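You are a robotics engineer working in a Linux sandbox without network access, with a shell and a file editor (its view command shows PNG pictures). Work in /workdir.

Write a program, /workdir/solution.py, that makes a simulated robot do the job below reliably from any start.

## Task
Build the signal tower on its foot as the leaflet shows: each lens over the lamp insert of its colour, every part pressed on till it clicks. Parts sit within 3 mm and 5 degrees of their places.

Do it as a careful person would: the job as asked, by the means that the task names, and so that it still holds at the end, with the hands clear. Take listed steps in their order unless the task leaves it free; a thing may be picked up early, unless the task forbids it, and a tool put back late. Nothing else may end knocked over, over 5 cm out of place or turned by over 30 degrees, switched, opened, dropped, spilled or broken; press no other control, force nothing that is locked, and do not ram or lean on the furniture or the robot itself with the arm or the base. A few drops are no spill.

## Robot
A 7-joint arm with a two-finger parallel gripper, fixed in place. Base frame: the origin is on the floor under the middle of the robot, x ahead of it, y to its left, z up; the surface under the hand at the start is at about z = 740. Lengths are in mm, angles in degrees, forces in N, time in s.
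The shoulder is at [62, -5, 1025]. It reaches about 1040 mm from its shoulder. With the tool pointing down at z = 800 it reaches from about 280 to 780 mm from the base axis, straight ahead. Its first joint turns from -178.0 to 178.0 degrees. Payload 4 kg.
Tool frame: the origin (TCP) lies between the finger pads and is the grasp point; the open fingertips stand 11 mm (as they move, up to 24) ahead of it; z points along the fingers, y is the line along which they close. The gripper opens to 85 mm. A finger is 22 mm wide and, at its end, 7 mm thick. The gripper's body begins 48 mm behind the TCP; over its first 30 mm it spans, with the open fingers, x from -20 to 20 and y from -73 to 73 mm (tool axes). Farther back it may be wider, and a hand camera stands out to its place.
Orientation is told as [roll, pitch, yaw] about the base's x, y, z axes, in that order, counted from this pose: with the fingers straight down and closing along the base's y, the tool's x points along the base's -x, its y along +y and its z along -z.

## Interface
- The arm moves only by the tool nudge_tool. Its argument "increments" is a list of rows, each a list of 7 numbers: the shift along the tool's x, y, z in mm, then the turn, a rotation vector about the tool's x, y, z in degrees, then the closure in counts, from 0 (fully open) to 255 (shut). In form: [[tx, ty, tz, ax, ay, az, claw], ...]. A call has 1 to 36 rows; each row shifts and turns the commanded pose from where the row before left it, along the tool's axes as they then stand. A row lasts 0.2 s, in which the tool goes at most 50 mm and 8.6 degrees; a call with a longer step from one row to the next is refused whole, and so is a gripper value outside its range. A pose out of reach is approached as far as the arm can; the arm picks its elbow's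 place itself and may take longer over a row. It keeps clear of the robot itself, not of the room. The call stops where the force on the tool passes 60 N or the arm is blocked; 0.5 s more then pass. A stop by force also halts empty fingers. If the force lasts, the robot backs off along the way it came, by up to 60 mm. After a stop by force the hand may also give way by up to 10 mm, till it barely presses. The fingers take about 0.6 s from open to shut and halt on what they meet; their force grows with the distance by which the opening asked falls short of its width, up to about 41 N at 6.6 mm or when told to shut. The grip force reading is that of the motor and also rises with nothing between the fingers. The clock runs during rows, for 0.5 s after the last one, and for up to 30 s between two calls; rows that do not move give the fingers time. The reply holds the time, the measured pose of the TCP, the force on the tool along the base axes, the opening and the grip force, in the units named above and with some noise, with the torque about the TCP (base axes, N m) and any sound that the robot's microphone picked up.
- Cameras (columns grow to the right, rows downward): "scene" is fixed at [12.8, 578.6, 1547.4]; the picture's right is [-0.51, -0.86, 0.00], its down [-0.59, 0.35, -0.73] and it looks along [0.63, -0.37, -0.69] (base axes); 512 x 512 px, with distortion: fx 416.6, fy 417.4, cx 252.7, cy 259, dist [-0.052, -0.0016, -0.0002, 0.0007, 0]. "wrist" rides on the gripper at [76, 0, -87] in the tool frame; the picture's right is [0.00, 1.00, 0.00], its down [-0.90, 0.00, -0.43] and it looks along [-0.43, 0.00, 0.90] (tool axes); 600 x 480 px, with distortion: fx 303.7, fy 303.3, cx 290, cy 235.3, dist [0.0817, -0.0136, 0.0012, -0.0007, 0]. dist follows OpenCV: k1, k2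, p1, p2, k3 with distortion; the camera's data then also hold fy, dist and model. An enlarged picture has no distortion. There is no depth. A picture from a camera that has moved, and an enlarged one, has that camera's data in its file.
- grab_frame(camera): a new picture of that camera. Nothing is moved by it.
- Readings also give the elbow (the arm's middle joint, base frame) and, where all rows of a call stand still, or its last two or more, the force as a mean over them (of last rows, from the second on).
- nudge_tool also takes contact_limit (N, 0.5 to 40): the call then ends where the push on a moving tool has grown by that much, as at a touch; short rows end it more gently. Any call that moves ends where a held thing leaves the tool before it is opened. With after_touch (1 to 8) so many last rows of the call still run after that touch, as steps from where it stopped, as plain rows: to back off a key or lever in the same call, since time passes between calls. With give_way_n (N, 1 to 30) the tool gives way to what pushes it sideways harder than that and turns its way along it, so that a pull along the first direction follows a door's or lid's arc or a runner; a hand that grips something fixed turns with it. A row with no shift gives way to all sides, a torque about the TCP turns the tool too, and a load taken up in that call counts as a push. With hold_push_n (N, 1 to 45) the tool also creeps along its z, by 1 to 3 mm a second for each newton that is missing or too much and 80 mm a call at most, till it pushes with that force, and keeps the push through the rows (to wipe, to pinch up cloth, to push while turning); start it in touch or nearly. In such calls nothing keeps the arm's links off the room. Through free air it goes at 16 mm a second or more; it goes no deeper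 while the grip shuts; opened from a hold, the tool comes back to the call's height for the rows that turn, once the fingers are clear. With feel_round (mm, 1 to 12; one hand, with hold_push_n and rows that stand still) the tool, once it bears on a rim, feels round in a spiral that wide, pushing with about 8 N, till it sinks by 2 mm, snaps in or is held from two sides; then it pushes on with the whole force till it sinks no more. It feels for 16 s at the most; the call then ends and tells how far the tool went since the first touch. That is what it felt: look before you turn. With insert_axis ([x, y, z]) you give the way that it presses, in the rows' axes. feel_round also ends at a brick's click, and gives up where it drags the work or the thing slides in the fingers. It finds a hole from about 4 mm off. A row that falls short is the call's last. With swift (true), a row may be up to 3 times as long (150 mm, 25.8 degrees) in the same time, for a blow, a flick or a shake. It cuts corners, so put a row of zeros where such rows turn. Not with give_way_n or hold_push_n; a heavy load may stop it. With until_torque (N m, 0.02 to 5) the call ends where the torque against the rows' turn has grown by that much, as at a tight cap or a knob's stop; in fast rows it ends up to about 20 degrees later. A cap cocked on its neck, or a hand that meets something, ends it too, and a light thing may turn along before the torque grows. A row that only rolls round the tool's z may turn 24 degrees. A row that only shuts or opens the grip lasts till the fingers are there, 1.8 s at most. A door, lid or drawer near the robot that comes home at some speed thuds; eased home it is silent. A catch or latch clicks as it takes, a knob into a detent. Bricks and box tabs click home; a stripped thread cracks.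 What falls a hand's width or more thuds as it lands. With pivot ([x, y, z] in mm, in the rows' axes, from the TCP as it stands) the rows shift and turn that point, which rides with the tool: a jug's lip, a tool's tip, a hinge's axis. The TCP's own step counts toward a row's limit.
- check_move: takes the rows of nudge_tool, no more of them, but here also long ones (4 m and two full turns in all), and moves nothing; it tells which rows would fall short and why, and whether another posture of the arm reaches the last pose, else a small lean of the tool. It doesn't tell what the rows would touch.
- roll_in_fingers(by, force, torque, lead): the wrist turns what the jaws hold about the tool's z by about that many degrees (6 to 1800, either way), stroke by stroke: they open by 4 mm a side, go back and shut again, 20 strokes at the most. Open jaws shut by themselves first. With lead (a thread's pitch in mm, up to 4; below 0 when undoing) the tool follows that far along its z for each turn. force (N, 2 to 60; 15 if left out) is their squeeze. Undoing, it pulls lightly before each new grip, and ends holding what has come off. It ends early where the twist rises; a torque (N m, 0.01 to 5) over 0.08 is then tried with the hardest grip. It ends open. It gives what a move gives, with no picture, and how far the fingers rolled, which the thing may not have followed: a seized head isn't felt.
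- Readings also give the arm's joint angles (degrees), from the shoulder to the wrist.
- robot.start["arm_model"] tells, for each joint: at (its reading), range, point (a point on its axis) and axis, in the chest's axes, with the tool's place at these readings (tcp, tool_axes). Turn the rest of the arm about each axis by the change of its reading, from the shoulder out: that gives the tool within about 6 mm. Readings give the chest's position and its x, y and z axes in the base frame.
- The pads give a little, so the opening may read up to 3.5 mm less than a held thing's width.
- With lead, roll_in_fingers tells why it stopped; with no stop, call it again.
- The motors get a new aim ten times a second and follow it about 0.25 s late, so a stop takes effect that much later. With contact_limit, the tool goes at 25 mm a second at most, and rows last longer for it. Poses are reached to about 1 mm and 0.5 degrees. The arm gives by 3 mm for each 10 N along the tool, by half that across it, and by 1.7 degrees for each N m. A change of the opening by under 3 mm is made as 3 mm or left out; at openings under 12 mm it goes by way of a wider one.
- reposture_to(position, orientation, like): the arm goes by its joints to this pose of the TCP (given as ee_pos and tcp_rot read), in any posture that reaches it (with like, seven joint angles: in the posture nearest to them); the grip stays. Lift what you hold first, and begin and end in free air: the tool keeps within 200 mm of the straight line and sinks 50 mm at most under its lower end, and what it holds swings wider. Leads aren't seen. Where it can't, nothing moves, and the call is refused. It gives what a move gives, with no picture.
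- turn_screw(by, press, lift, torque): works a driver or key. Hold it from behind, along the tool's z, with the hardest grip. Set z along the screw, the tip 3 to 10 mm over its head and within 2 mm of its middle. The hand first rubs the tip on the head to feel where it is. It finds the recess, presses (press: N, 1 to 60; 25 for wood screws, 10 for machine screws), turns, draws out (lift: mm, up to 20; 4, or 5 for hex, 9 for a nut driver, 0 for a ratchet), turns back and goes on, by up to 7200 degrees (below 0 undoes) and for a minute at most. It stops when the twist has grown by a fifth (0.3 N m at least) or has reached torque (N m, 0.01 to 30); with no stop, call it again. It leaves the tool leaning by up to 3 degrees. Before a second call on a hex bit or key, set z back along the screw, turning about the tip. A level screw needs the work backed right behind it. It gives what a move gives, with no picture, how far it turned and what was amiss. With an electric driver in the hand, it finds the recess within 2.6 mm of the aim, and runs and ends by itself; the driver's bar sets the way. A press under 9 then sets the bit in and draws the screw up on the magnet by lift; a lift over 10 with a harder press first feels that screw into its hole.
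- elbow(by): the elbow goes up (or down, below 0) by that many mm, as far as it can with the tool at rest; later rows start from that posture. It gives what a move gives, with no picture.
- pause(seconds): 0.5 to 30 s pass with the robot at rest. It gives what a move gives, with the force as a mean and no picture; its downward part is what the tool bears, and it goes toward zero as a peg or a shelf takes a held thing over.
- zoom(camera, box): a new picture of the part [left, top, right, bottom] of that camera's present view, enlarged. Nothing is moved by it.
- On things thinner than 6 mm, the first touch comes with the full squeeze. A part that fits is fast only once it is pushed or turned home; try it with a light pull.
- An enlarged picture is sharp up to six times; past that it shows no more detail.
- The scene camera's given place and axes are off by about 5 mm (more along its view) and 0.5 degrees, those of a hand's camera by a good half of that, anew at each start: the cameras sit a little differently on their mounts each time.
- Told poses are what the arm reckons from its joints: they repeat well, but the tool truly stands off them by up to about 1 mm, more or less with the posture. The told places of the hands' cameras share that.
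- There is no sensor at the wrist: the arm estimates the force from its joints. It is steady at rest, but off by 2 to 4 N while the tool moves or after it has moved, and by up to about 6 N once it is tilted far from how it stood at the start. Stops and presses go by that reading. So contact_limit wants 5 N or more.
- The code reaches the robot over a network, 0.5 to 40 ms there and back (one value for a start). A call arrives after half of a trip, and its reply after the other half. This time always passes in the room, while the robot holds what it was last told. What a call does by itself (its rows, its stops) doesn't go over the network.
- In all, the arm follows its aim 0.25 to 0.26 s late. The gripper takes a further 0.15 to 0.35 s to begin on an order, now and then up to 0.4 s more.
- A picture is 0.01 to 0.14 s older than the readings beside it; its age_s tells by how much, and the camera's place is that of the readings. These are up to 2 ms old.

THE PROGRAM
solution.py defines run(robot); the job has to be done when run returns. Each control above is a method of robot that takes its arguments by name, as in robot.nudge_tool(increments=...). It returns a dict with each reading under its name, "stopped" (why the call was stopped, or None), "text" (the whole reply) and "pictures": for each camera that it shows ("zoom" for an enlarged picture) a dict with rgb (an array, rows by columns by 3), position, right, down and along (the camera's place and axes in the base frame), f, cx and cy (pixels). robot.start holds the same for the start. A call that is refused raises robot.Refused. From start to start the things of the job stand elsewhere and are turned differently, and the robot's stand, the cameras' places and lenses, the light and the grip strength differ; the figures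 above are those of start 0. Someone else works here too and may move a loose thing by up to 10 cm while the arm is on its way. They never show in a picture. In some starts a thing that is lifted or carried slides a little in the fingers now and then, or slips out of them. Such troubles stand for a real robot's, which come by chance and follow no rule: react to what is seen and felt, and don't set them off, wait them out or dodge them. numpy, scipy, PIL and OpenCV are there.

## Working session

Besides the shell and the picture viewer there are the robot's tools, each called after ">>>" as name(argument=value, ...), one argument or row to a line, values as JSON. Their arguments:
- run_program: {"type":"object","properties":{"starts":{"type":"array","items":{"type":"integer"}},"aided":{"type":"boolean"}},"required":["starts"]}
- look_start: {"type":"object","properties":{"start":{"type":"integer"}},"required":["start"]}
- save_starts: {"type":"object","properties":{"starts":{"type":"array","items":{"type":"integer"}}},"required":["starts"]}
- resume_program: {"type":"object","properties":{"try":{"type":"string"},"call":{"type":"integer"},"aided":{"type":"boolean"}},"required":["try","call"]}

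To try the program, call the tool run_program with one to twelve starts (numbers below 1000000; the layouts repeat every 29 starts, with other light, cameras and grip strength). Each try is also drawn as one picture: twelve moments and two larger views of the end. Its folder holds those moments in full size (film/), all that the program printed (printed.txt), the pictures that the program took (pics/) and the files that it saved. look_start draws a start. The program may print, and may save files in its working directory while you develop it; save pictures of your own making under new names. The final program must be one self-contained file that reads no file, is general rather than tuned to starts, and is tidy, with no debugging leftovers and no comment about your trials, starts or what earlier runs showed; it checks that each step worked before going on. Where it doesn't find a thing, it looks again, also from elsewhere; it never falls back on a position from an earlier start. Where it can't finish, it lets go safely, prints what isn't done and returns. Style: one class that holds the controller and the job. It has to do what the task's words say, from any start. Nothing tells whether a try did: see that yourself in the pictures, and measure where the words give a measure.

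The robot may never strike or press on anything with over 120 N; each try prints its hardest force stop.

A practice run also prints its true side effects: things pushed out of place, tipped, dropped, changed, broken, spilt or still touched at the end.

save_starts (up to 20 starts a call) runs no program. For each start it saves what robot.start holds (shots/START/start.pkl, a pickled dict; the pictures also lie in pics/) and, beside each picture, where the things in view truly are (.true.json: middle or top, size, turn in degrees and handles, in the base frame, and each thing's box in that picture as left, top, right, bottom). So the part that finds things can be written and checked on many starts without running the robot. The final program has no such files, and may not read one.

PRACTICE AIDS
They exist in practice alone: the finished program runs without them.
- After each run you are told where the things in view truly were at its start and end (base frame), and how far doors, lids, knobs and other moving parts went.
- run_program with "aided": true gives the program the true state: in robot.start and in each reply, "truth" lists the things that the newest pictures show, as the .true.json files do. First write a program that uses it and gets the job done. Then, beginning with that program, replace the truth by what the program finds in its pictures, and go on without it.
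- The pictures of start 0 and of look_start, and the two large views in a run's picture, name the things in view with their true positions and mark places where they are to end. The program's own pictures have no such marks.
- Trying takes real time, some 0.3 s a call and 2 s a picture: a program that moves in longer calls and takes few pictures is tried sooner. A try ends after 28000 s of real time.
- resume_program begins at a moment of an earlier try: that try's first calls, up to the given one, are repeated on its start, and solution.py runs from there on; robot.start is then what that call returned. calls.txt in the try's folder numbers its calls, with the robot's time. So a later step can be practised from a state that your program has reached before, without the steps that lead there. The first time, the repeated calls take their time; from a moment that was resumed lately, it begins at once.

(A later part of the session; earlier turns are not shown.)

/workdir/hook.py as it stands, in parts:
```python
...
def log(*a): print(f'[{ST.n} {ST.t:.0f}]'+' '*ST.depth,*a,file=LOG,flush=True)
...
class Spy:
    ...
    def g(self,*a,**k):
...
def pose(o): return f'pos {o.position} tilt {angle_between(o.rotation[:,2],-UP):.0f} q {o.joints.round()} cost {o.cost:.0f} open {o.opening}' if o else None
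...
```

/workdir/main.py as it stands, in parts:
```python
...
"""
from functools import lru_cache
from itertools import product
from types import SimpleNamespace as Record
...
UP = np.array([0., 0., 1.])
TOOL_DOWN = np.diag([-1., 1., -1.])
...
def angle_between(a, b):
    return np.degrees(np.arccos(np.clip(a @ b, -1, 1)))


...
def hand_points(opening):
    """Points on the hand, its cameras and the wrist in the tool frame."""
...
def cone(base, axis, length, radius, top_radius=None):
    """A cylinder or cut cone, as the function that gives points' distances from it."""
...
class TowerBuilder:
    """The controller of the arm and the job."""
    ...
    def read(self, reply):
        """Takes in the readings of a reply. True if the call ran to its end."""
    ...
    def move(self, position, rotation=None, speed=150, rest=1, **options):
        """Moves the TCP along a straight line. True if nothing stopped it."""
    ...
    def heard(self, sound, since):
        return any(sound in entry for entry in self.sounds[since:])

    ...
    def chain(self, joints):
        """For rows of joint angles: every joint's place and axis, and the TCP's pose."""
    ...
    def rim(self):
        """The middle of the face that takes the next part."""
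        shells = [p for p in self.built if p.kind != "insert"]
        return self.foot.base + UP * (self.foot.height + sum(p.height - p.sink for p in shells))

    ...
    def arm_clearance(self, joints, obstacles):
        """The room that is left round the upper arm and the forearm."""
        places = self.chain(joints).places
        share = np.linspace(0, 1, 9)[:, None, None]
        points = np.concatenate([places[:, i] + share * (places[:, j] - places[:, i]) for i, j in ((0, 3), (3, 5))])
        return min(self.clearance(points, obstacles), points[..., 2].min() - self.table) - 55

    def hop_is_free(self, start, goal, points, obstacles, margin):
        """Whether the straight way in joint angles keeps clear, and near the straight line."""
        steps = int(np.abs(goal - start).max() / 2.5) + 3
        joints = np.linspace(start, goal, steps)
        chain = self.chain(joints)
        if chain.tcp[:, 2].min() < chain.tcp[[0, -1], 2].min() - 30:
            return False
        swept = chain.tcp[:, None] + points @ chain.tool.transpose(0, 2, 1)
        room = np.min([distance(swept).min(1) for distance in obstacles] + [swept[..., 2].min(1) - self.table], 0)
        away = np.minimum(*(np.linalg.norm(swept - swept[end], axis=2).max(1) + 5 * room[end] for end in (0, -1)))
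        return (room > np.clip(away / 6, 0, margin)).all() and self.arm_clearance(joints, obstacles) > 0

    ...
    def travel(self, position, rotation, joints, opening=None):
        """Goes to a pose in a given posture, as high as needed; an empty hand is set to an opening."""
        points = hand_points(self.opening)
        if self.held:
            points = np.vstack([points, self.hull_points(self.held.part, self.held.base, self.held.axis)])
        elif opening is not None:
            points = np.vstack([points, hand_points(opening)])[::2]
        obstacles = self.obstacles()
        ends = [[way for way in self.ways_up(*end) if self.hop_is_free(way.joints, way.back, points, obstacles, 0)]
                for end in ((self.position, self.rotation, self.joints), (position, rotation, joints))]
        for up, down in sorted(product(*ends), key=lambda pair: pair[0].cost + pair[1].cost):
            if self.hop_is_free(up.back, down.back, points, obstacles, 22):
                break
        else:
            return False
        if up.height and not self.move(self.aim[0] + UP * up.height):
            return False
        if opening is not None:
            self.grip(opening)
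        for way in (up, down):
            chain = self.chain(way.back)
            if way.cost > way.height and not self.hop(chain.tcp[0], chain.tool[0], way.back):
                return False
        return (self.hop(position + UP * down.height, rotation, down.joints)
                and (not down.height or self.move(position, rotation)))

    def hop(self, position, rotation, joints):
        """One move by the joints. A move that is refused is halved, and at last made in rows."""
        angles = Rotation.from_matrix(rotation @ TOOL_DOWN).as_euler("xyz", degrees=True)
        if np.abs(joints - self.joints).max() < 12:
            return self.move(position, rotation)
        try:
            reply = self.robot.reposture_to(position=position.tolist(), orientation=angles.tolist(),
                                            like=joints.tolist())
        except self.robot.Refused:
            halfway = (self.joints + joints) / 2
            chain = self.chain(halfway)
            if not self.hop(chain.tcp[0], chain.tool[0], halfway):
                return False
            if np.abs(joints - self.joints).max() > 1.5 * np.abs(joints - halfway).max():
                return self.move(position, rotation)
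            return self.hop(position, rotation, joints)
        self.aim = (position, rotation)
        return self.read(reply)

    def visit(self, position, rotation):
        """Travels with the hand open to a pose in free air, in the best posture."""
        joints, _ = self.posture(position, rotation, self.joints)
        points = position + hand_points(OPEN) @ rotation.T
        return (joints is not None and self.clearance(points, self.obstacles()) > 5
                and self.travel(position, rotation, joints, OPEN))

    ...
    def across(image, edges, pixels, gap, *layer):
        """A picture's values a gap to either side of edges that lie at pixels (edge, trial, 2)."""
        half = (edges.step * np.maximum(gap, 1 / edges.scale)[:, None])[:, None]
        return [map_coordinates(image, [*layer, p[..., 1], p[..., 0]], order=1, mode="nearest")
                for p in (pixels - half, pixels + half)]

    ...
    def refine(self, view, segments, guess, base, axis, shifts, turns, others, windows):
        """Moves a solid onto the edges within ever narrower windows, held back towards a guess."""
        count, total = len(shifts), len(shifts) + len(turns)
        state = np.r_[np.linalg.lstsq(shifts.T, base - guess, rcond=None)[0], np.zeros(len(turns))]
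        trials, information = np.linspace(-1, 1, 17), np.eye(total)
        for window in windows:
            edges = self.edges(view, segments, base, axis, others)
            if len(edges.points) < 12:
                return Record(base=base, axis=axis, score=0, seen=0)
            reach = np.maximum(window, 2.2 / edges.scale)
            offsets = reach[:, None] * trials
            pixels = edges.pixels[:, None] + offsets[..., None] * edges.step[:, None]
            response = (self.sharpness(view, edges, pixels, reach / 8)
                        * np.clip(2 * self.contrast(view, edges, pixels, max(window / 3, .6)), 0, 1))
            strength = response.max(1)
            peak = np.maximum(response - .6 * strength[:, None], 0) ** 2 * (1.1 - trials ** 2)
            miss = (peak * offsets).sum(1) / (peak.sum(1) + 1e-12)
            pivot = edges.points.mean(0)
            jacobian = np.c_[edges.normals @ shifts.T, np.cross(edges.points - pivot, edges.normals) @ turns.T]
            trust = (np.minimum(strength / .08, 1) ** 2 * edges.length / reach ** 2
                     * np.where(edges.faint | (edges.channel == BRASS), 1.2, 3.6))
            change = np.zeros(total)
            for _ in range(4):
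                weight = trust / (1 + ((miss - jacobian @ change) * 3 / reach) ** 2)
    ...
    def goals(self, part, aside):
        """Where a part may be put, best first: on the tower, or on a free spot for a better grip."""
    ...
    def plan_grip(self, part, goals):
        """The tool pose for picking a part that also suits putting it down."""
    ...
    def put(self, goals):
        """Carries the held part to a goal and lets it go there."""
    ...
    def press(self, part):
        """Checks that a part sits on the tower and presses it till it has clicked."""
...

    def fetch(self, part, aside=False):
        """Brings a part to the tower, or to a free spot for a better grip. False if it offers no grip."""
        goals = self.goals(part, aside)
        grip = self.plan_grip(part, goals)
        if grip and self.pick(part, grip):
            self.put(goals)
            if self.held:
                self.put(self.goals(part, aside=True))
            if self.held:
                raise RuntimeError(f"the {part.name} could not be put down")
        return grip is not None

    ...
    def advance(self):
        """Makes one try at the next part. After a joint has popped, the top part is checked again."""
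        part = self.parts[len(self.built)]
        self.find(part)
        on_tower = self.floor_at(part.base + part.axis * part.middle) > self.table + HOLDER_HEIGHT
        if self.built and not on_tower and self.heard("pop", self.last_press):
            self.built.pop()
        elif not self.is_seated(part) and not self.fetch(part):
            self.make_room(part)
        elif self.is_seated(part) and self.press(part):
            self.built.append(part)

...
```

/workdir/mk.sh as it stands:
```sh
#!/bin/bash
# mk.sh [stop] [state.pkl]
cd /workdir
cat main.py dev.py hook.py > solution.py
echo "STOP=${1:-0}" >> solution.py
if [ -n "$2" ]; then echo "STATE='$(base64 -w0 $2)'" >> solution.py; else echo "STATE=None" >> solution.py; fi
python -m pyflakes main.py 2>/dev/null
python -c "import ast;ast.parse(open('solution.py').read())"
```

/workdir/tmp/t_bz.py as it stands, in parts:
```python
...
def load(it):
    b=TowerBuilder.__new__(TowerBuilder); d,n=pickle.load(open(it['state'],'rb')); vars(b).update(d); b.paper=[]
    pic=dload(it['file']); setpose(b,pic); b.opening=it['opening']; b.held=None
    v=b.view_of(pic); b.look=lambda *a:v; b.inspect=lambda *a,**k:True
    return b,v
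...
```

>>> run_program(
  starts=[139,26,16],
  aided=true,
)

```text
start 139: the program ran to its end; ended at 616 s after 373 calls; force stops 0; side effects: none; picture: runs/042_start139/film.png
truly, at the start (base frame, mm): blue lamp insert middle [614.0, 204.0, 750.0], turned 59.0 degrees; blue tower lens middle [719.0, 633.0, 765.0], turned 178.0 degrees; green lamp insert middle [736.0, -95.0, 750.0], turned -74.0 degrees; green tower lens middle [730.0, 423.0, 765.0], turned 110.0 degrees; orange lamp insert middle [534.0, 181.0, 750.0], turned 126.0 degrees; orange tower lens middle [532.0, 487.0, 765.0], turned 87.0 degrees; red lamp insert middle [599.0, 164.0, 750.0], turned 87.0 degrees; red tower lens middle [622.0, 354.0, 765.0], turned -168.0 degrees; black tower buzzer middle [752.0, 6.0, 758.0], turned 64.0 degrees; grey tower cap middle [804.0, 314.0, 749.0], turned -24.0 degrees; insert holder middle [660.0, 10.0, 748.0], turned -90.0 degrees
truly, at the end (base frame, mm): blue tower lens middle [678.0, 260.0, 812.0], turned 80.0 degrees; green tower lens middle [665.0, 270.0, 852.0], turned 85.0 degrees; orange tower lens middle [652.0, 281.0, 891.0], turned 55.0 degrees; red lamp insert middle [947.0, 68.0, 750.0], turned -141.0 degrees; red tower lens middle [622.0, 354.0, 765.0], turned -168.0 degrees; black tower buzzer middle [752.0, 6.0, 758.0], turned 64.0 degrees; grey tower cap middle [804.0, 314.0, 749.0], turned -24.0 degrees; insert holder middle [660.0, 10.0, 748.0], turned -90.0 degrees
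Stopped: the orange lens was not found. Not mounted: orange lens, red insert, red lens, black buzzer, grey cap.
time 616.4 calls 367 cpu 70

start 26: the program ran to its end; ended at 570 s after 390 calls; force stops 0; side effects: none; picture: runs/042_start26/film.png
truly, at the start (base frame, mm): blue lamp insert middle [415.0, -221.0, 750.0], turned -41.0 degrees; blue tower lens middle [644.0, -359.0, 765.0], turned -116.0 degrees; green lamp insert middle [438.0, -536.0, 750.0], turned -27.0 degrees; green tower lens middle [725.0, 86.0, 765.0], turned -169.0 degrees; orange lamp insert middle [477.0, -415.0, 750.0], turned 2.0 degrees; orange tower lens middle [819.0, -64.0, 765.0], turned 131.0 degrees; red lamp insert middle [598.0, -450.0, 750.0], turned -26.0 degrees; red tower lens middle [682.0, -67.0, 765.0], turned -123.0 degrees; black tower buzzer middle [551.0, -123.0, 758.0], turned 165.0 degrees; grey tower cap middle [349.0, -540.0, 749.0], turned -146.0 degrees; insert holder middle [438.0, -353.0, 748.0], turned -135.0 degrees
truly, at the end (base frame, mm): blue tower lens middle [629.0, -205.0, 811.0], turned -104.0 degrees; green tower lens middle [629.0, -205.0, 854.0], turned 177.0 degrees; orange tower lens middle [629.0, -205.0, 898.0], turned 119.0 degrees; red tower lens middle [629.0, -205.0, 941.0], turned -139.0 degrees; black tower buzzer middle [629.0, -205.0, 977.0], turned 134.0 degrees; grey tower cap middle [629.0, -205.0, 999.0], turned -101.0 degrees; insert holder middle [438.0, -353.0, 748.0], turned -135.0 degrees
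The tower is built; every part has clicked home.
time 570.2 calls 386 cpu 50

start 16: the program ran to its end; ended at 565 s after 383 calls; force stops 0; side effects: none; picture: runs/042_start16/film.png
truly, at the start (base frame, mm): blue lamp insert middle [497.0, 5.0, 750.0], turned -172.0 degrees; blue tower lens middle [573.0, 441.0, 765.0], turned -52.0 degrees; green lamp insert middle [484.0, 240.0, 750.0], turned 151.0 degrees; green tower lens middle [660.0, 551.0, 765.0], turned 59.0 degrees; orange lamp insert middle [707.0, 206.0, 750.0], turned 168.0 degrees; orange tower lens middle [700.0, 355.0, 765.0], turned 160.0 degrees; red lamp insert middle [655.0, -23.0, 750.0], turned -142.0 degrees; red tower lens middle [484.0, 373.0, 765.0], turned -96.0 degrees; black tower buzzer middle [734.0, -34.0, 758.0], turned -108.0 degrees; grey tower cap middle [689.0, 91.0, 749.0], turned -133.0 degrees
truly, at the end (base frame, mm): blue tower lens middle [590.0, 250.0, 811.0], turned -68.0 degrees; green tower lens middle [590.0, 250.0, 854.0], turned 46.0 degrees; orange tower lens middle [590.0, 250.0, 898.0], turned 162.0 degrees; red tower lens middle [590.0, 250.0, 941.0], turned -110.0 degrees; black tower buzzer middle [590.0, 250.0, 977.0], turned -78.0 degrees; grey tower cap middle [590.0, 250.0, 999.0], turned -118.0 degrees; insert holder middle [560.0, 10.0, 748.0], turned -90.0 degrees
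The tower is built; every part has clicked home.
time 564.8 calls 381 cpu 50
```

```bash
cd /workdir && n=$(grep -n "===== red insert" runs/042_start139/log.txt | head -1 | cut -d: -f1); tail -n +$((n-12)) runs/042_start139/log.txt | head -110 | cut -c1-190
```

```text
[228 353]    tower_offset -> sc 0.81/1.00 [-0.  -0.3 -0. ] 
[229 353]    measure_held -> sc 0.73/0.87 base [-4.5  0.9 34. ] lean 9.9 y -0.1 TERR [-2.3 -2.3 -0.9] 
[231 355]    measure_held -> sc 0.75/0.88 base [-4.7  1.3 33.9] lean 9.9 y -0.0 TERR [-2.1 -2.8 -0.7] 
[232 357]   lower -> True [-0.2  0.3  2.8] cpu2.4
[233 358]     .nudge 1 at [687.1 249.1 909.8] err [-0.1  0.5  0.3] F [0.95, -0.49, 1.44] w 63.6  
[234 360]  press orange lens
[237 362]     .nudge 1 at [695.  250.5 978.6] err [-0.   0.2  0.4] F [1.16, 1.68, 2.82] w 23.6  
[238 364]   push 27 True give [0.11, 0.05, 0.87] F0 [ 1.1 -0.4  1.7] tilt 10
[239 366]      .nudge 6 at [694.3 249.7 948.7] err [-0.  -0.3  1.5] F [0.8, 0.4, 3.3] w 23.6  
[240 368]      .nudge 9 at [694.1 249.8 947.7] err [ 2.1  1.1 16.1] F [1.32, -0.06, 20.93] w 24.0 HEARD snap 
[241 370]      .nudge 8 at [695.  250.2 952.6] err [ -2.1  -0.9 -17.7] F [0.64, 0.44, 0.38] w 23.6  
[242 371]  press -> True sc 0.82/1.00 [-1.  -0.8  0.2] tilt 0.1 
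[242 371] advance ===== red insert
[242 371]  plan_grip -> red insert pos [596.7 139.5 766.5] tilt 53 q [-11.  55.   0.  88. 120. -66. -41.] cost 150 open 36 lean -40.0 base [12.5  0.  41.7] y -0 
[242 371]  pick red insert
[243 373]     .nudge 1 at [695.4 250.4 992.6] err [0.4 0.2 0. ] F [0.3, 1.16, 0.74] w 35.6  
[244 382]     .repost [-11.  55.   0.  88. 120. -66. -41.] dq 1.0 err [-0.  -0.4  0.4] pop, pop 
[245 382]   scan -> unknown:  
[246 382]   inspect -> red insert sc 0.85/1.00 [599.1 179.5 749.8] [-0.04, -1.0, -0.01] TERR [-0.7 -1.9 -0.4] 
[248 385]   inspect -> red insert sc 0.84/1.00 [599.1 179.7 749.4] [-0.04, -1.0, -0.0] TERR [-0.6 -1.8 -0.6] 
[250 387]   inspect -> red insert sc 0.84/1.00 [599.2 179.8 749.1] [-0.04, -1.0, -0.0] TERR [-0.6 -1.7 -1. ] 
[251 388]     .nudge 1 at [597.1 139.6 766.5] err [-0.3 -0.1 -0.2] F [0.07, -0.53, 2.71] w 20.0  
[253 390]   measure_held -> sc 0.89/1.00 base [12.6  0.4 42. ] lean -39.6 y -1.2 TERR [-0.4 -2.1 -0.2] 
[253 390]  pick -> True 
[253 390]  put 
[253 390]     REFUSED reposture_to [40. 48.  0. 52. 40. 79. 89.] it found no way there; nothing moved
[253 390]     REFUSED reposture_to [15. 51.  1. 70. 81.  7. 23.] it found no way there; nothing moved
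[254 393]     .repost [  3.  53.   2.  79. 101. -30.  -9.] dq 1.0 err [ 0.6 -0.1  0.3]  
[254 393]     REFUSED reposture_to [15. 51.  1. 70. 81.  7. 23.] it found no way there; nothing moved
[255 395]     .repost [  9.  52.   2.  74.  90. -12.   7.] dq 1.0 err [ 0.4 -0.2  0.7]  
[256 396]     .repost [15. 51.  1. 70. 81.  7. 23.] dq 4.0 err [0.3 0.2 0.2]  
[256 396]     REFUSED reposture_to [40. 48.  0. 52. 40. 79. 89.] it found no way there; nothing moved
[257 399]     .repost [28. 50.  1. 61. 62. 43. 54.] dq 0.0 err [-0.6  0.2  0.7]  
[258 402]     .repost [40. 48.  0. 52. 40. 79. 89.] dq 0.0 err [-0.4 -0.1  0.1]  
[259 403]   lower [688.7 248.  912.8] tower True tilt 40 q [40. 50. -0. 56. 41. 75. 85.]
[260 403]    measure_held -> sc 0.43/1.00 base [12.5 -0.5 42.6] lean -38.0 y -0.8 TERR [-0.4 -1.6  1.1] 
[271 419]    tower_offset -> sc 0.04/0.45 [0. 0. 0.] cpu2.1
[272 419]    measure_held -> sc 0.71/1.00 base [12.5 -0.6 42.7] lean -37.9 y -0.7 TERR [ 0.2 -1.4  0.8] 
[274 420]    measure_held -> sc 0.38/1.00 base [12.4 -0.5 42.9] lean -37.9 y -0.5 TERR [ 0.1 -1.5  1.4] 
[276 424]   lower -> True [-0.2 -0.3  2. ] cpu4.8
[277 425]     .nudge 1 at [677.3 259.7 956.6] err [ 0.1  0.4 -0.3] F [0.75, 1.3, 0.2] w 30.0 HEARD thud 
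[278 426]  press red insert
[280 432]     .repost [20. 49.  0. 40. -3. 82. 20.] dq 1.0 err [-0.3  0.1  0.4]  
[281 432]  press -> False sc 0.13/0.94 [ 1.8  2.5 -0.1] tilt 1.1 
[281 432] advance ===== red insert
[282 433]    .nudge 1 at [ 693.6  252.4 1003.4] err [-0.3  0.1  0.2] F [0.49, -0.18, 2.61] w 85.2  
[283 435]    .repost [20. 51.  0. 24. -3. 95. 19.] dq 0.0 err [ 0.  -0.3  0.5]  
[285 435]  inspect -> red insert sc 0.94/1.00 [955.9  51.  750. ] [-0.63, 0.78, 0.01] TERR [-2.  -3.4  0.1] 
[285 435]  scan -> unknown:  
[285 435] advance ===== orange lens
[285 435]  press orange lens
[286 438]     .repost [22. 49.  0. 45.  0. 76. -2.] dq 0.0 err [-0.4  0.3 -0. ]  
[287 438]  press -> False sc 0.12/1.00 [0.4 0.  0.2] tilt 1.0 
[287 438] advance ===== orange lens
[288 439]    .repost [22. 49.  0. 33.  0. 88. -2.] dq 1.0 err [ 0.2 -0.2  0.2]  
[289 439]  scan -> unknown: orange lens 
[289 439]  survey 
[290 444]     .repost [ 16.   1.   0. 113.   4.  26.  -6.] dq 2.0 err [-0.2 -0.4  0.2]  
[291 444]   scan -> unknown: orange lens 
[292 448]     .repost [-17.   1.   0. 113.  -4.  26.   6.] dq 18.0 err [ 0.1 -0.5 -1. ]  
[293 448]   scan -> unknown: orange lens 
[294 451]     .repost [ 49.   3.   0. 111.  11.  27. -15.] dq 3.0 err [-0.5  0.4 -0. ]  
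[295 451]   scan -> unknown: orange lens 
[296 454]     .repost [32.  3.  0. 99.  1. 62. -5.] dq 3.0 err [ 0.4 -0.   0.5]  
[297 454]   scan -> unknown: orange lens 
[298 457]     .repost [ -1.   2.   0. 100.  -0.  62.   0.] dq 4.0 err [ 0.3 -0.7 -0.1]  
[299 457]   scan -> unknown: orange lens 
[299 457]   look_closer [685.7 342.9 760.8]
[300 464]      .repost [ 31.  45.   0. 125.  -5. -45.   1.] dq 1.0 err [ 0.2 -0.1  0.1]  
[301 464]    scan -> unknown: orange lens,grey cap cpu1.6
[302 471]     .repost [-34.   2.   0. 105.  -3.  45.   7.] dq 8.0 err [-0.5  0.2  0.7]  
[303 471]   scan -> unknown: orange lens,grey cap 
[304 476]     .repost [ 64.   5.   0. 102.   6.  46. -11.] dq 6.0 err [-0.7  0.2 -0. ]  
[305 476]   scan -> unknown: orange lens,grey cap 
[306 480]     .repost [31. 20.  0. 90.  5. 28. -7.] dq 1.0 err [-0.3  0.6 -0. ]  
[307 480]   scan -> unknown: orange lens 
[308 483]     .repost [-1. 19.  0. 91. -0. 27.  0.] dq 1.0 err [-0.7 -0.4 -0.1]  
[309 483]   scan -> unknown: orange lens 
[310 487]     .repost [-57.   4.   0. 107.  -9.  33.  14.] dq 7.0 err [-0.7  0.4 -0.1]  
[311 487]   scan -> unknown: orange lens 
[312 495]     .repost [ 85.   7.   0. 103.  10.  34. -16.] dq 5.0 err [-0.1  0.1 -0.1]  
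[313 495]   scan -> unknown: orange lens 
[313 495]   look_closer [282.7 742.1 760.8]
[314 500]      .repost [ 77.  48.   0. 113. -11. -36.   4.] dq 1.0 err [ 0.4 -0.6 -0.4]  
[315 500]    scan -> unknown: orange lens 
[315 500]   look_closer [257.9 694.6 760.8]
[317 501]    scan -> unknown: orange lens 
[317 501]   look_closer [134.8 376.5 760.8]
[318 508]      .repost [77. 27.  0. 95. -1. 68. -6.] dq 1.0 err [-0.1  0.1  0.2]  
[320 509]    scan -> unknown: orange lens 
[320 509]   look_closer [265.5 795.5 760.8]
[321 514]      .repost [ 79.  50.   0. 103. -12. -29.   6.] dq 1.0 err [ 0.3 -0.1 -0.1]  
[322 514]    scan -> unknown: orange lens 
[322 514]  survey -> False cpu10.5
[322 514]  survey 
[323 518]     .repost [ 16.   1.   0. 113.   4.  26.  -6.] dq 3.0 err [-0.2 -0.8  0.8]  
[324 518]   scan -> unknown: orange lens 
[325 521]     .repost [-17.   1.   0. 113.  -4.  26.   6.] dq 18.0 err [ 0.2 -0.2 -0. ]  
[326 521]   scan -> unknown: orange lens 
[327 524]     .repost [ 49.   3.   0. 111.  11.  27. -15.] dq 4.0 err [-0.2  0.6  0.1]  
[328 524]   scan -> unknown: orange lens 
[329 528]     .repost [32.  3.  0. 99.  1. 62. -5.] dq 3.0 err [-0.  -0.7 -0. ]  
[330 528]   scan -> unknown: orange lens 
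[331 531]     .repost [ -1.   2.   0. 100.  -0.  62.   0.] dq 5.0 err [ 0.  -0.4 -0.1]  
[332 531]   scan -> unknown: orange lens 
[332 531]   look_closer [182.8  62.1 760.8]
[333 534]      .repost [ 24.   3.   0. 140.  -1.  47.  -4.] dq 8.0 err [-0.6 -0.2  0. ]  
[334 534]    scan -> unknown: orange lens 
[334 534]   look_closer [278.9  -3.8 760.8]
[335 536]      .repost [ -1.  13.   0. 127.   0.  50.   0.] dq 1.0 err [ 0.5 -0.4 -0.5]  
```

View /workdir/runs/042_start139/film.png

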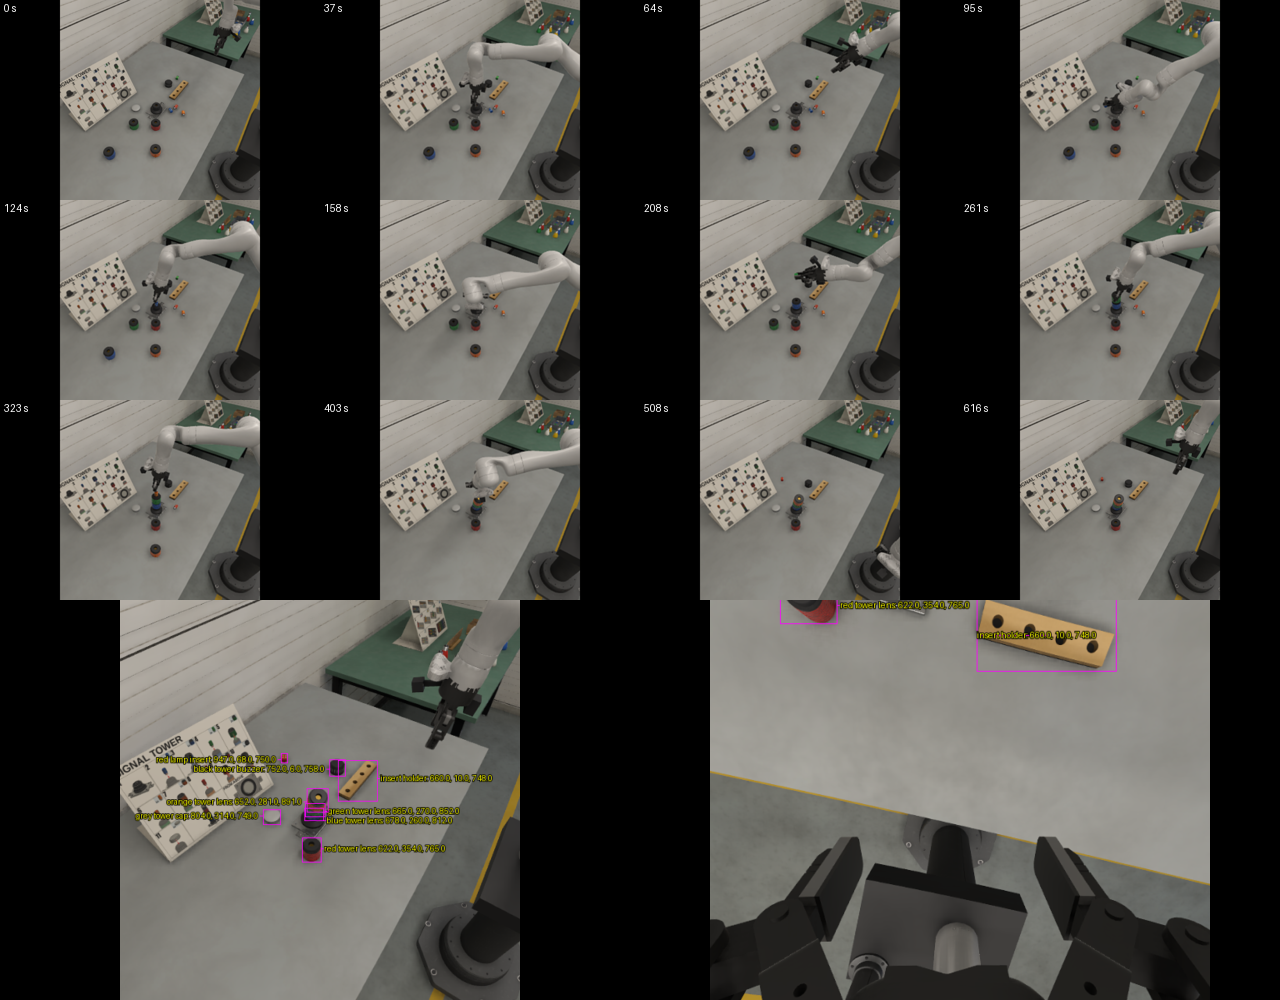

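```bash
cd /workdir && cat > tmp/t_hit.py <<'EOF'
import sys,pickle; sys.path.insert(0,'.')
from main import *
np.set_printoptions(precision=1,suppress=True,linewidth=200)
b=TowerBuilder.__new__(TowerBuilder); d,n=pickle.load(open('runs/042_start139/state0242.pkl','rb')); vars(b).update(d)
print(b.joints,b.position,b.foot.base,b.rim())
part=b.parts[6]; g=b.plan_grip(part,b.goals(part,False)); print(g.position,g.lift,g.joints)
q0,q1=b.joints,g.joints
J=np.linspace(q0,q1,21); c=b.chain(J); pts=hand_points(36.)
tower=[cone(b.foot.base,UP,b.rim()[2]-b.foot.base[2],27)]
for i,q in enumerate(J):
    P=c.tcp[i]+pts@c.tool[i].T; D=tower[0](P); k=D.argmin()
    print(q.round(),c.tcp[i],'tilt',round(angle_between(c.tool[i][:,2],-UP)),'room',D.min().round(1),'pt',pts[k],'at',P[k],'arm',b.arm_clearance(q,tower).round())
EOF
python tmp/t_hit.py; sed -n 240,246p runs/042_start139/calls.txt; ls runs/042_start139/film
```

```text
[21.3 48.5 -0.5 42.6  0.7 78.9 -1.8] [695.4 250.4 992.2] [688.7 248.  740.8] [688.7 248.  922.8]
[596.7 139.5 766.5] 59.62197531511049 [-11.4  55.2   0.   87.6 120.4 -65.7 -40.9]
[21. 48. -0. 43.  1. 79. -2.] [695.7 249.8 993. ] tilt 10 room 45.7 pt [-11.  -25.   22.9] at [680.8 271.  968.5] arm 229.0
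[20. 49. -0. 45.  7. 72. -4.] [737.2 211.5 984.1] tilt 16 room 36.8 pt [-11.  -25.   22.9] at [726.2 231.7 956.9] arm 229.0
[18. 49. -0. 47. 13. 64. -6.] [775.2 174.  980. ] tilt 23 room 65.0 pt [-19.  -58.  -21.1] at [736.2 225.4 982.6] arm 229.0
[16. 50. -0. 49. 19. 57. -8.] [809.6 139.2 979.9] tilt 29 room 89.3 pt [-20.  -67.2 -44. ] at [757.9 202.5 992.6] arm 229.0
[ 15.  50.  -0.  52.  25.  50. -10.] [840.3 108.5 982.7] tilt 36 room 116.5 pt [-20.  -67.2 -44. ] at [787.3 172.  986.7] arm 229.0
[ 13.  50.  -0.  54.  31.  43. -12.] [867.2  83.2 987.1] tilt 42 room 141.8 pt [-20.  -67.2 -86. ] at [ 786.   153.8 1014.3] arm 229.0
[ 11.  51.  -0.  56.  37.  36. -14.] [890.1  63.9 991.6] tilt 47 room 159.5 pt [ -20.   -67.2 -100. ] at [ 794.4  134.9 1018.3] arm 229.0
[ 10.  51.  -0.  58.  43.  28. -15.] [908.9  51.  995. ] tilt 52 room 174.2 pt [ -20.   -67.2 -100. ] at [ 807.7  117.2 1011.8] arm 229.0
[  8.  51.  -0.  61.  49.  21. -17.] [923.2  44.4 995.9] tilt 55 room 184.9 pt [ -20.   -67.2 -100. ] at [ 816.6  103.6 1004.6] arm 226.0
[  7.  52.  -0.  63.  55.  14. -19.] [932.4  43.8 993.4] tilt 58 room 190.6 pt [ -20.   -67.2 -100. ] at [821.1  93.9 995.8] arm 222.0
[  5.  52.  -0.  65.  61.   7. -21.] [936.2  48.2 986.9] tilt 60 room 190.9 pt [  -6.7  -67.2 -100. ] at [825.7  96.4 993.7] arm 221.0
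[  3.  52.  -0.  67.  67.  -1. -23.] [933.7  56.9 976. ] tilt 61 room 183.0 pt [  20.   -67.2 -100. ] at [827.1 112.3 998.1] arm 221.0
[  2.  53.  -0.  70.  73.  -8. -25.] [924.6  68.6 961.1] tilt 61 room 168.2 pt [  20.   -67.2 -100. ] at [812.6 112.  983.4] arm 224.0
[  0.  53.  -0.  72.  79. -15. -27.] [908.2  82.2 942.6] tilt 60 room 150.5 pt [  20.   -67.2 -100. ] at [792.5 112.4 967.6] arm 228.0
[ -2.  53.  -0.  74.  85. -22. -29.] [884.1  96.5 921.6] tilt 58 room 132.2 pt [  20.   -67.2 -100. ] at [766.8 112.7 951.3] arm 229.0
[ -3.  54.  -0.  76.  91. -30. -31.] [852.4 110.2 899.5] tilt 56 room 112.3 pt [ 20.  -67.2 -58. ] at [764.7 131.3 912. ] arm 229.0
[ -5.  54.  -0.  79.  96. -37. -33.] [813.2 122.5 877.6] tilt 54 room 89.2 pt [ 20.  -67.2 -44. ] at [733.1 140.6 888.5] arm 229.0
[ -7.  54.  -0.  81. 102. -44. -35.] [766.9 132.3 857.8] tilt 52 room 71.0 pt [ 19.  -58.  -21.1] at [705.6 151.5 864.3] arm 229.0
[ -8.  55.  -0.  83. 108. -51. -37.] [714.6 139.  841.6] tilt 51 room 53.2 pt [ 11.  -25.   22.9] at [698.7 168.4 829.3] arm 229.0
[-10.  55.  -0.  85. 114. -58. -39.] [657.4 141.9 830.7] tilt 51 room 57.9 pt [11.  18.  22.9] at [679.5 163.6 827. ] arm 229.0
[-11.  55.   0.  88. 120. -66. -41.] [597.  140.7 826.1] tilt 53 room 79.3 pt [11.  25.  22.9] at [623.2 164.3 821. ] arm 218.0
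240 368.1 s nudge_tool
241 370.3 s nudge_tool
242 371.4 s nudge_tool
243 373.4 s nudge_tool
244 382.2 s reposture_to
245 382.2 s grab_frame
246 382.6 s zoom
00_0s.png
01_37s.png
02_64s.png
03_95s.png
04_124s.png
05_158s.png
06_208s.png
07_261s.png
08_323s.png
09_403s.png
10_508s.png
11_616s.png
```

```bash
cd /workdir && cat > tmp/t_rep.py <<'EOF'
import sys,pickle,re,glob,os; sys.path.insert(0,'.')
from main import *
b=TowerBuilder.__new__(TowerBuilder); b.shoulder=np.array([60,0,1025.])
def geom(q0,q1):
    c=b.chain(np.linspace(q0,q1,41)); p=c.tcp; d=p[-1]-p[0]; t=np.clip((p-p[0])@d/max(d@d,1),0,1)
    return np.linalg.norm(p-p[0]-t[:,None]*d,axis=1).max(), min(p[0,2],p[-1,2])-p[:,2].min(), np.linalg.norm(np.diff(p,axis=0),axis=1).sum()
rows=[]
for d in sorted(glob.glob('runs/02[5-7]*')+glob.glob('runs/038*')+glob.glob('runs/042*')):
    T={int(l.split()[0]):float(l.split()[1]) for l in open(d+'/calls.txt') if l[0].isdigit()}
    names={int(l.split()[0]):l.split()[3] for l in open(d+'/calls.txt') if l[0].isdigit()}
    q=None;qn=-9
    for l in open(d+'/log.txt'):
        m=re.match(r'\[(\d+) ',l)
        if not m: continue
        n=int(m[1])
        if 'advance =====' in l and os.path.exists(f'{d}/state{n:04d}.pkl'):
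            q=pickle.load(open(f'{d}/state{n:04d}.pkl','rb'))[0]['joints']; qn=n; pos=b.chain(q).tcp[0]
        elif (m:=re.search(r'\.nudge 1 at \[(.*?)\]',l)) and qn==n-1: qn=n
        elif m:=re.search(r'REFUSED reposture_to \[(.*?)\]',l):
            if qn==n: g=np.array(m[1].split(),float); rows.append((0,np.abs(g-q).max(),*geom(q,g),0,d[5:],n))
        elif m:=re.search(r'\.repost \[(.*?)\] dq ([\d.]+)',l):
            g=np.array(m[1].split(),float)
            if qn==n-1 and float(m[2])<6 and n in T: rows.append((1,np.abs(g-q).max(),*geom(q,g),T[n]-T[n-1],d[5:],n))
            q=g; qn=n if float(m[2])<6 else -9
pickle.dump(rows,open('tmp/rep.pkl','wb'))
R=np.array([r[:6] for r in rows]); print(len(R),(R[:,0]==0).sum())
import matplotlib; matplotlib.use('Agg'); import matplotlib.pyplot as P
f,a=P.subplots(1,2,figsize=(14,6)); ok=R[:,0]==1
a[0].scatter(R[ok,2],R[ok,3],s=8); a[0].scatter(R[~ok,2],R[~ok,3],s=14,c='r'); a[0].set_xlabel('dev'); a[0].set_ylabel('sink')
s=a[1].scatter(R[ok,1],R[ok,5],c=R[ok,2]>195,s=10,cmap='coolwarm'); a[1].set_xlabel('dq'); a[1].set_ylabel('T'); P.savefig('tmp/m.png')
EOF
python tmp/t_rep.py 2>&1 | tail -3; python - <<'EOF'
import pickle,numpy as np
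rows=pickle.load(open('/workdir/tmp/rep.pkl','rb')); R=np.array([r[:6] for r in rows])
for lo,hi in [(0,50),(50,100),(100,130),(130,160),(160,180),(180,200),(200,230),(230,300),(300,999)]:
    m=(R[:,2]>=lo)&(R[:,2]<hi); print(lo,hi,'accepted',int(R[m,0].sum()),'refused',int((1-R[m,0]).sum()))
print('refused with small dev'); 
for r in rows:
    if not r[0] and r[2]<195: print(np.round(r[1:5]),r[6:])
EOF
```

```text
    import matplotlib; matplotlib.use('Agg'); import matplotlib.pyplot as P
    ^^^^^^^^^^^^^^^^^
ModuleNotFoundError: No module named 'matplotlib'
0 50 accepted 380 refused 44
50 100 accepted 23 refused 7
100 130 accepted 9 refused 0
130 160 accepted 2 refused 0
160 180 accepted 5 refused 0
180 200 accepted 3 refused 1
200 230 accepted 4 refused 0
230 300 accepted 9 refused 0
300 999 accepted 5 refused 2
refused with small dev
[ 53.  52.   0. 355.] ('025_start1', 48)
[ 68.   8.   0. 263.] ('025_start3', 47)
[30. 12.  0. 88.] ('025_start3', 257)
[ 61.  30.   0. 201.] ('025_start7', 46)
[ 38.  31.   0. 123.] ('025_start8', 50)
[ 77.  89.   4. 513.] ('025_start8', 52)
[ 38.  25.   0. 195.] ('025_start8', 52)
[ 64.  12.   0. 173.] ('025_start9', 113)
[32.  9.  0. 38.] ('025_start9', 113)
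[ 66.  44.   0. 299.] ('025_start9', 183)
[ 33.  17.   0. 107.] ('025_start9', 183)
[ 63.  24.   0. 162.] ('026_start11', 114)
[31. 12.  0. 41.] ('026_start11', 114)
[ 40.  44.   0. 246.] ('026_start12', 113)
[ 82. 182.   4. 737.] ('026_start12', 115)
[ 41.  51.   0. 328.] ('026_start12', 115)
[37.  5.  0. 49.] ('026_start15', 114)
[ 68.   9.   0. 260.] ('026_start3', 47)
[ 30.  13.   0. 102.] ('026_start3', 262)
[ 63.  21.   0. 154.] ('027_start11', 113)
[32. 12.  0. 40.] ('027_start11', 113)
[ 38.  24.   0. 112.] ('027_start19', 118)
[ 75.  98.   0. 647.] ('027_start19', 120)
[ 38.  21.   0. 229.] ('027_start19', 120)
[ 65.  39.   0. 301.] ('027_start20', 64)
[ 32.  12.   0. 120.] ('027_start20', 64)
[ 71.  58.   0. 290.] ('027_start20', 130)
[31. 11.  0. 61.] ('027_start20', 276)
[ 69.  11.   0. 287.] ('027_start22', 121)
[ 64.  42.   0. 170.] ('027_start22', 190)
[32. 15.  0. 66.] ('027_start22', 190)
[ 80.  26.   0. 351.] ('027_start24', 69)
[ 38.  28.   0. 101.] ('027_start24', 209)
[ 75.  75.   3. 555.] ('027_start24', 211)
[ 38.  20.   0. 210.] ('027_start24', 211)
[ 61.  49.   0. 227.] ('027_start24', 305)
[ 60.  21.   0. 160.] ('027_start28', 48)
[ 71.  37.   0. 233.] ('027_start28', 185)
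[36. 16.  0. 76.] ('027_start28', 185)
[ 58.  30.   0. 170.] ('038_start13', 47)
[ 55.  38.   0. 105.] ('038_start13', 119)
[35.  8.  0. 99.] ('038_start13', 328)
[ 71.  22.   0. 199.] ('038_start13', 330)
[ 61.  33.   1. 275.] ('038_start20', 53)
[ 32.  11.   0. 109.] ('038_start20', 53)
[ 79.  26.   0. 348.] ('038_start24', 57)
[ 37.  28.   0. 100.] ('038_start24', 196)
[ 75.  70.   3. 542.] ('038_start24', 198)
[ 38.  19.   0. 200.] ('038_start24', 198)
[ 61.  45.   0. 218.] ('038_start24', 294)
[ 37.  14.   0. 144.] ('042_start139', 254)
[ 72.  36.   0. 268.] ('042_start139', 256)
```

```bash
cd /workdir && python - <<'EOF'
import pickle,numpy as np
rows=pickle.load(open('/workdir/tmp/rep.pkl','rb')); R=np.array([r[:6] for r in rows])
ok=(R[:,0]==1)
for lo in range(10,300,20):
    m=ok&(R[:,1]>=lo)&(R[:,1]<lo+20)&(R[:,2]<190)
    if m.any(): print(lo,m.sum(),'T-dq/25',np.percentile(R[m,5]-R[m,1]/25,[0,10,50,90,100]).round(1))
print('dev>100')
for r in sorted(rows,key=lambda r:r[2]):
    if r[0] and r[2]>100: print('dq,dev,sink,len',np.round(r[1:5]),'T',round(r[5],1),round(r[5]-r[1]/25,1),r[6:])
EOF
```

```text
10 153 T-dq/25 [0.7 0.8 0.9 1.3 1.6]
30 129 T-dq/25 [0.8 0.8 1.  1.4 2.5]
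50 59 T-dq/25 [0.9 0.9 1.6 2.4 3.1]
70 24 T-dq/25 [1.4 1.4 1.5 2.1 2.5]
90 23 T-dq/25 [1.2 1.6 1.7 1.9 2.1]
110 18 T-dq/25 [1.8 1.9 1.9 2.  2.1]
130 10 T-dq/25 [2.  2.  2.1 2.2 2.2]
150 3 T-dq/25 [2.2 2.2 2.4 2.4 2.4]
170 1 T-dq/25 [2.4 2.4 2.4 2.4 2.4]
dev>100
dq,dev,sink,len [ 62. 104.   0. 636.] T 3.6 1.1 ('025_start4', 36)
dq,dev,sink,len [ 80. 104.   0. 823.] T 4.6 1.4 ('027_start11', 328)
dq,dev,sink,len [ 79. 106.   0. 828.] T 4.6 1.4 ('026_start11', 325)
dq,dev,sink,len [115. 112.   0. 505.] T 6.5 1.9 ('026_start14', 170)
dq,dev,sink,len [ 74. 115.   0. 664.] T 4.3 1.4 ('027_start22', 34)
dq,dev,sink,len [ 94. 122.   0. 465.] T 5.4 1.7 ('025_start1', 104)
dq,dev,sink,len [109. 125.   0. 529.] T 6.2 1.8 ('027_start20', 189)
dq,dev,sink,len [108. 126.   0. 529.] T 6.2 1.9 ('038_start20', 185)
dq,dev,sink,len [ 98. 127.   0. 506.] T 5.5 1.6 ('026_start10', 238)
dq,dev,sink,len [103. 147.   0. 444.] T 5.8 1.7 ('027_start25', 235)
dq,dev,sink,len [102. 148.   0. 447.] T 5.8 1.7 ('038_start25', 243)
dq,dev,sink,len [100. 162.   0. 554.] T 5.8 1.8 ('027_start28', 36)
dq,dev,sink,len [111. 165.   0. 555.] T 6.3 1.9 ('042_start139', 35)
dq,dev,sink,len [118. 168.   8. 601.] T 6.8 2.1 ('038_start13', 106)
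dq,dev,sink,len [112. 171.  27. 561.] T 6.4 1.9 ('027_start27', 184)
dq,dev,sink,len [ 98. 174.   0. 402.] T 6.0 2.1 ('027_start19', 133)
dq,dev,sink,len [ 76. 181.   0. 859.] T 4.4 1.4 ('025_start9', 35)
dq,dev,sink,len [112. 192.   0. 571.] T 6.4 1.9 ('025_start3', 247)
dq,dev,sink,len [112. 195.   0. 576.] T 7.9 3.4 ('026_start3', 252)
dq,dev,sink,len [125. 209.   0. 742.] T 7.9 2.9 ('038_start20', 41)
dq,dev,sink,len [135. 217.   3. 725.] T 8.1 2.7 ('027_start22', 178)
dq,dev,sink,len [106. 218.   0. 659.] T 7.1 2.8 ('026_start12', 193)
dq,dev,sink,len [121. 222.   0. 543.] T 8.1 3.3 ('026_start15', 103)
dq,dev,sink,len [128. 236.   1. 609.] T 7.4 2.3 ('025_start9', 100)
dq,dev,sink,len [132. 240.   0. 674.] T 7.9 2.6 ('026_start11', 102)
dq,dev,sink,len [133. 240.   0. 679.] T 8.4 3.1 ('027_start11', 101)
dq,dev,sink,len [140. 249.   0. 668.] T 9.1 3.5 ('038_start13', 316)
dq,dev,sink,len [120. 260.   0. 769.] T 9.0 4.2 ('025_start1', 37)
dq,dev,sink,len [119. 265.   0. 772.] T 7.1 2.3 ('025_start7', 36)
dq,dev,sink,len [148. 270.   0. 740.] T 8.1 2.2 ('027_start28', 173)
dq,dev,sink,len [154. 285.   0. 905.] T 8.9 2.7 ('027_start19', 105)
dq,dev,sink,len [125. 294.   0. 723.] T 8.4 3.4 ('038_start13', 36)
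dq,dev,sink,len [153. 305.   0. 885.] T 10.6 4.5 ('026_start12', 101)
dq,dev,sink,len [145. 312.   0. 738.] T 8.8 3.0 ('042_start139', 244)
dq,dev,sink,len [131. 315.  17. 724.] T 7.6 2.4 ('025_start9', 171)
dq,dev,sink,len [152. 360.   0. 985.] T 9.5 3.4 ('025_start8', 39)
dq,dev,sink,len [ 120.  394.    0. 1300.] T 8.4 3.6 ('027_start20', 52)
```

```bash
cd /workdir && python - <<'EOF'
import pickle,numpy as np
rows=pickle.load(open('/workdir/tmp/rep.pkl','rb'))
for r in sorted(rows,key=lambda r:r[1]):
    if r[0] and r[2]<195 and r[5]-(.6+.0515*r[1])>.55: print('dq,dev,sink,len',np.round(r[1:5]),'T',round(r[5],1),round(r[5]-(.6+.0515*r[1]),1),r[6:])
EOF
```

```text
dq,dev,sink,len [ 14.   6.   0. 142.] T 2.1 0.8 ('025_start3', 317)
dq,dev,sink,len [15.  3.  0. 56.] T 2.2 0.8 ('026_start3', 263)
dq,dev,sink,len [ 17.  13.   0. 255.] T 2.2 0.7 ('038_start13', 283)
dq,dev,sink,len [ 17.   7.   0. 168.] T 2.2 0.7 ('042_start26', 75)
dq,dev,sink,len [ 17.   7.   0. 169.] T 2.2 0.7 ('038_start26', 74)
dq,dev,sink,len [ 18.  10.   0. 201.] T 2.3 0.8 ('042_start16', 72)
dq,dev,sink,len [ 18.  10.   0. 202.] T 2.3 0.8 ('026_start16', 74)
dq,dev,sink,len [ 18.  10.   0. 201.] T 2.3 0.8 ('038_start16', 70)
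dq,dev,sink,len [ 19.  11.   0. 204.] T 2.2 0.6 ('026_start3', 140)
dq,dev,sink,len [ 22.  16.   0. 264.] T 2.4 0.7 ('026_start10', 140)
dq,dev,sink,len [ 22.  12.   0. 229.] T 2.4 0.7 ('026_start4', 134)
dq,dev,sink,len [ 22.  15.   0. 255.] T 2.4 0.7 ('025_start7', 137)
dq,dev,sink,len [ 29.  31.   0. 370.] T 2.7 0.6 ('042_start16', 310)
dq,dev,sink,len [ 29.  31.   0. 372.] T 2.8 0.7 ('038_start16', 303)
dq,dev,sink,len [30.  4.  1. 94.] T 2.9 0.8 ('027_start28', 48)
dq,dev,sink,len [32. 12.  0. 89.] T 2.8 0.6 ('027_start20', 64)
dq,dev,sink,len [ 33.  11.   0. 118.] T 3.2 0.9 ('025_start9', 183)
dq,dev,sink,len [33.  7.  0. 90.] T 3.3 1.0 ('027_start24', 236)
dq,dev,sink,len [33.  7.  0. 89.] T 3.3 1.0 ('038_start24', 223)
dq,dev,sink,len [36.  4.  0. 41.] T 3.4 0.9 ('026_start3', 116)
dq,dev,sink,len [ 37.  18.   0. 260.] T 3.6 1.1 ('027_start20', 119)
dq,dev,sink,len [ 38.  45.   0. 438.] T 3.1 0.6 ('025_start7', 273)
dq,dev,sink,len [ 43.  27.   0. 213.] T 4.2 1.4 ('026_start14', 182)
dq,dev,sink,len [ 53.  32.   0. 196.] T 5.2 1.9 ('025_start9', 254)
dq,dev,sink,len [ 53.  17.   0. 147.] T 4.6 1.3 ('026_start10', 52)
dq,dev,sink,len [ 55.  29.   0. 190.] T 4.3 0.9 ('027_start11', 48)
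dq,dev,sink,len [ 56.  31.   0. 198.] T 4.4 0.9 ('026_start11', 48)
dq,dev,sink,len [ 61.  31.   0. 304.] T 4.4 0.7 ('025_start3', 260)
dq,dev,sink,len [ 61.  47.   0. 254.] T 4.7 1.0 ('025_start7', 246)
dq,dev,sink,len [ 61.  31.   0. 304.] T 4.5 0.8 ('026_start3', 265)
dq,dev,sink,len [ 63.  21.   0. 179.] T 5.6 1.8 ('027_start26', 185)
dq,dev,sink,len [ 63.  19.   0. 154.] T 4.7 0.9 ('038_start26', 47)
dq,dev,sink,len [ 63.  19.   0. 162.] T 4.6 0.8 ('042_start26', 45)
dq,dev,sink,len [ 64.  55.   0. 194.] T 5.0 1.1 ('027_start18', 46)
dq,dev,sink,len [ 64.  29.   0. 245.] T 5.0 1.1 ('038_start25', 188)
dq,dev,sink,len [ 64.  21.   0. 178.] T 5.6 1.7 ('038_start26', 198)
dq,dev,sink,len [ 64.  20.   0. 181.] T 5.6 1.7 ('042_start26', 187)
dq,dev,sink,len [ 65.  28.   0. 238.] T 4.9 1.0 ('027_start25', 182)
dq,dev,sink,len [ 66.  25.   0. 233.] T 5.0 1.0 ('027_start24', 237)
dq,dev,sink,len [ 66.  26.   0. 249.] T 4.8 0.8 ('038_start13', 209)
dq,dev,sink,len [ 67.  25.   0. 225.] T 4.9 0.8 ('038_start24', 224)
dq,dev,sink,len [ 68.  48.   0. 385.] T 5.1 1.0 ('026_start10', 117)
dq,dev,sink,len [69. 21.  2. 90.] T 4.8 0.6 ('025_start8', 83)
dq,dev,sink,len [ 73.  10.   0. 113.] T 5.4 1.0 ('026_start3', 117)
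dq,dev,sink,len [ 76.  80.   0. 507.] T 5.3 0.8 ('025_start4', 47)
dq,dev,sink,len [ 76.  80.   0. 505.] T 5.3 0.8 ('026_start4', 48)
dq,dev,sink,len [112. 195.   0. 576.] T 7.9 1.6 ('026_start3', 252)
```

```bash
cd /workdir && python - <<'EOF'
s=open('main.py').read()
def rep(a,b):
    global s
    assert s.count(a)==1,(s.count(a),a)
    s=s.replace(a,b)
i=s.index('    def hop(self'); j=s.index('    def visit(self')
s=s[:i]+'''    def bulge(self, start, goal):
        """How far the straight way in joint angles takes the TCP off the straight line; sinking counts fourfold."""
        path = self.chain(np.linspace(start, goal, 25)).tcp
        off_line = np.linalg.norm(path[:, None] - np.linspace(path[0], path[-1], 80), axis=2).min(1)
        return max(off_line.max(), 4 * (path[[0, -1], 2].min() - path[:, 2].min()))

    def hop(self, position, rotation, joints):
        """Follows the straight way in joint angles to a pose.

        For a move that bulges far the arm would pick a way of its own, blind to the room.
        So such a move is halved, as is one that is refused; a short one is made in rows.
        """
        if np.abs(joints - self.joints).max() < 12:
            return self.move(position, rotation)
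        if self.bulge(self.joints, joints) < 130:
            angles = Rotation.from_matrix(rotation @ TOOL_DOWN).as_euler("xyz", degrees=True)
            with suppress(self.robot.Refused):
                reply = self.robot.reposture_to(position=position.tolist(), orientation=angles.tolist(),
                                                like=joints.tolist())
                self.aim = (position, rotation)
                return self.read(reply)
        halfway = (self.joints + joints) / 2
        chain = self.chain(halfway)
        if not self.hop(chain.tcp[0], chain.tool[0], halfway):
            return False
        if np.abs(joints - self.joints).max() > 1.5 * np.abs(joints - halfway).max():
            return self.bulge(halfway, joints) < 30 and self.move(position, rotation)
        return self.hop(position, rotation, joints)

'''+s[j:]
rep("from functools import lru_cache\n","from contextlib import suppress\nfrom functools import lru_cache\n")
rep('''        """Whether the straight way in joint angles keeps clear, and near the straight line."""''',
    '''        """Whether the straight way in joint angles keeps clear, by a margin that grows away from its ends."""''')
rep('''        for up, down in sorted(product(*ends), key=lambda pair: pair[0].cost + pair[1].cost):
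            if self.hop_is_free(up.back, down.back, points, obstacles, 22):
                break
''','''        for up, down, margin in sorted(product(*ends, (45, 22)),
                                       key=lambda way: way[0].cost + way[1].cost - 10 * way[2]):
            if self.hop_is_free(up.back, down.back, points, obstacles, margin):
                break
''')
rep('''            self.put(goals)
            if self.held:
                self.put(self.goals(part, aside=True))
''','''            if not self.is_shaken():
                self.put(goals)
            if self.held:
                self.put(self.goals(part, aside=True))
''')
rep('''    def fetch(self, part, aside=False):''','''    def is_shaken(self):
        """Whether a joint of the tower has popped since the last press."""
        return bool(self.built) and self.heard("pop", self.last_press)

    def fetch(self, part, aside=False):''')
rep('''        if self.built and not on_tower and self.heard("pop", self.last_press):''','''        if self.is_shaken() and not on_tower:''')
rep("(edge, trial, 2)","(edge, sample, 2)")
rep("trials, information = np.linspace","samples, information = np.linspace")
rep("reach[:, None] * trials","reach[:, None] * samples")
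rep("(1.1 - trials ** 2)","(1.1 - samples ** 2)")
open('main.py','w').write(s)
EOF
./mk.sh 7 runs/042_start139/state0242.pkl
```

```text
(no output)
```

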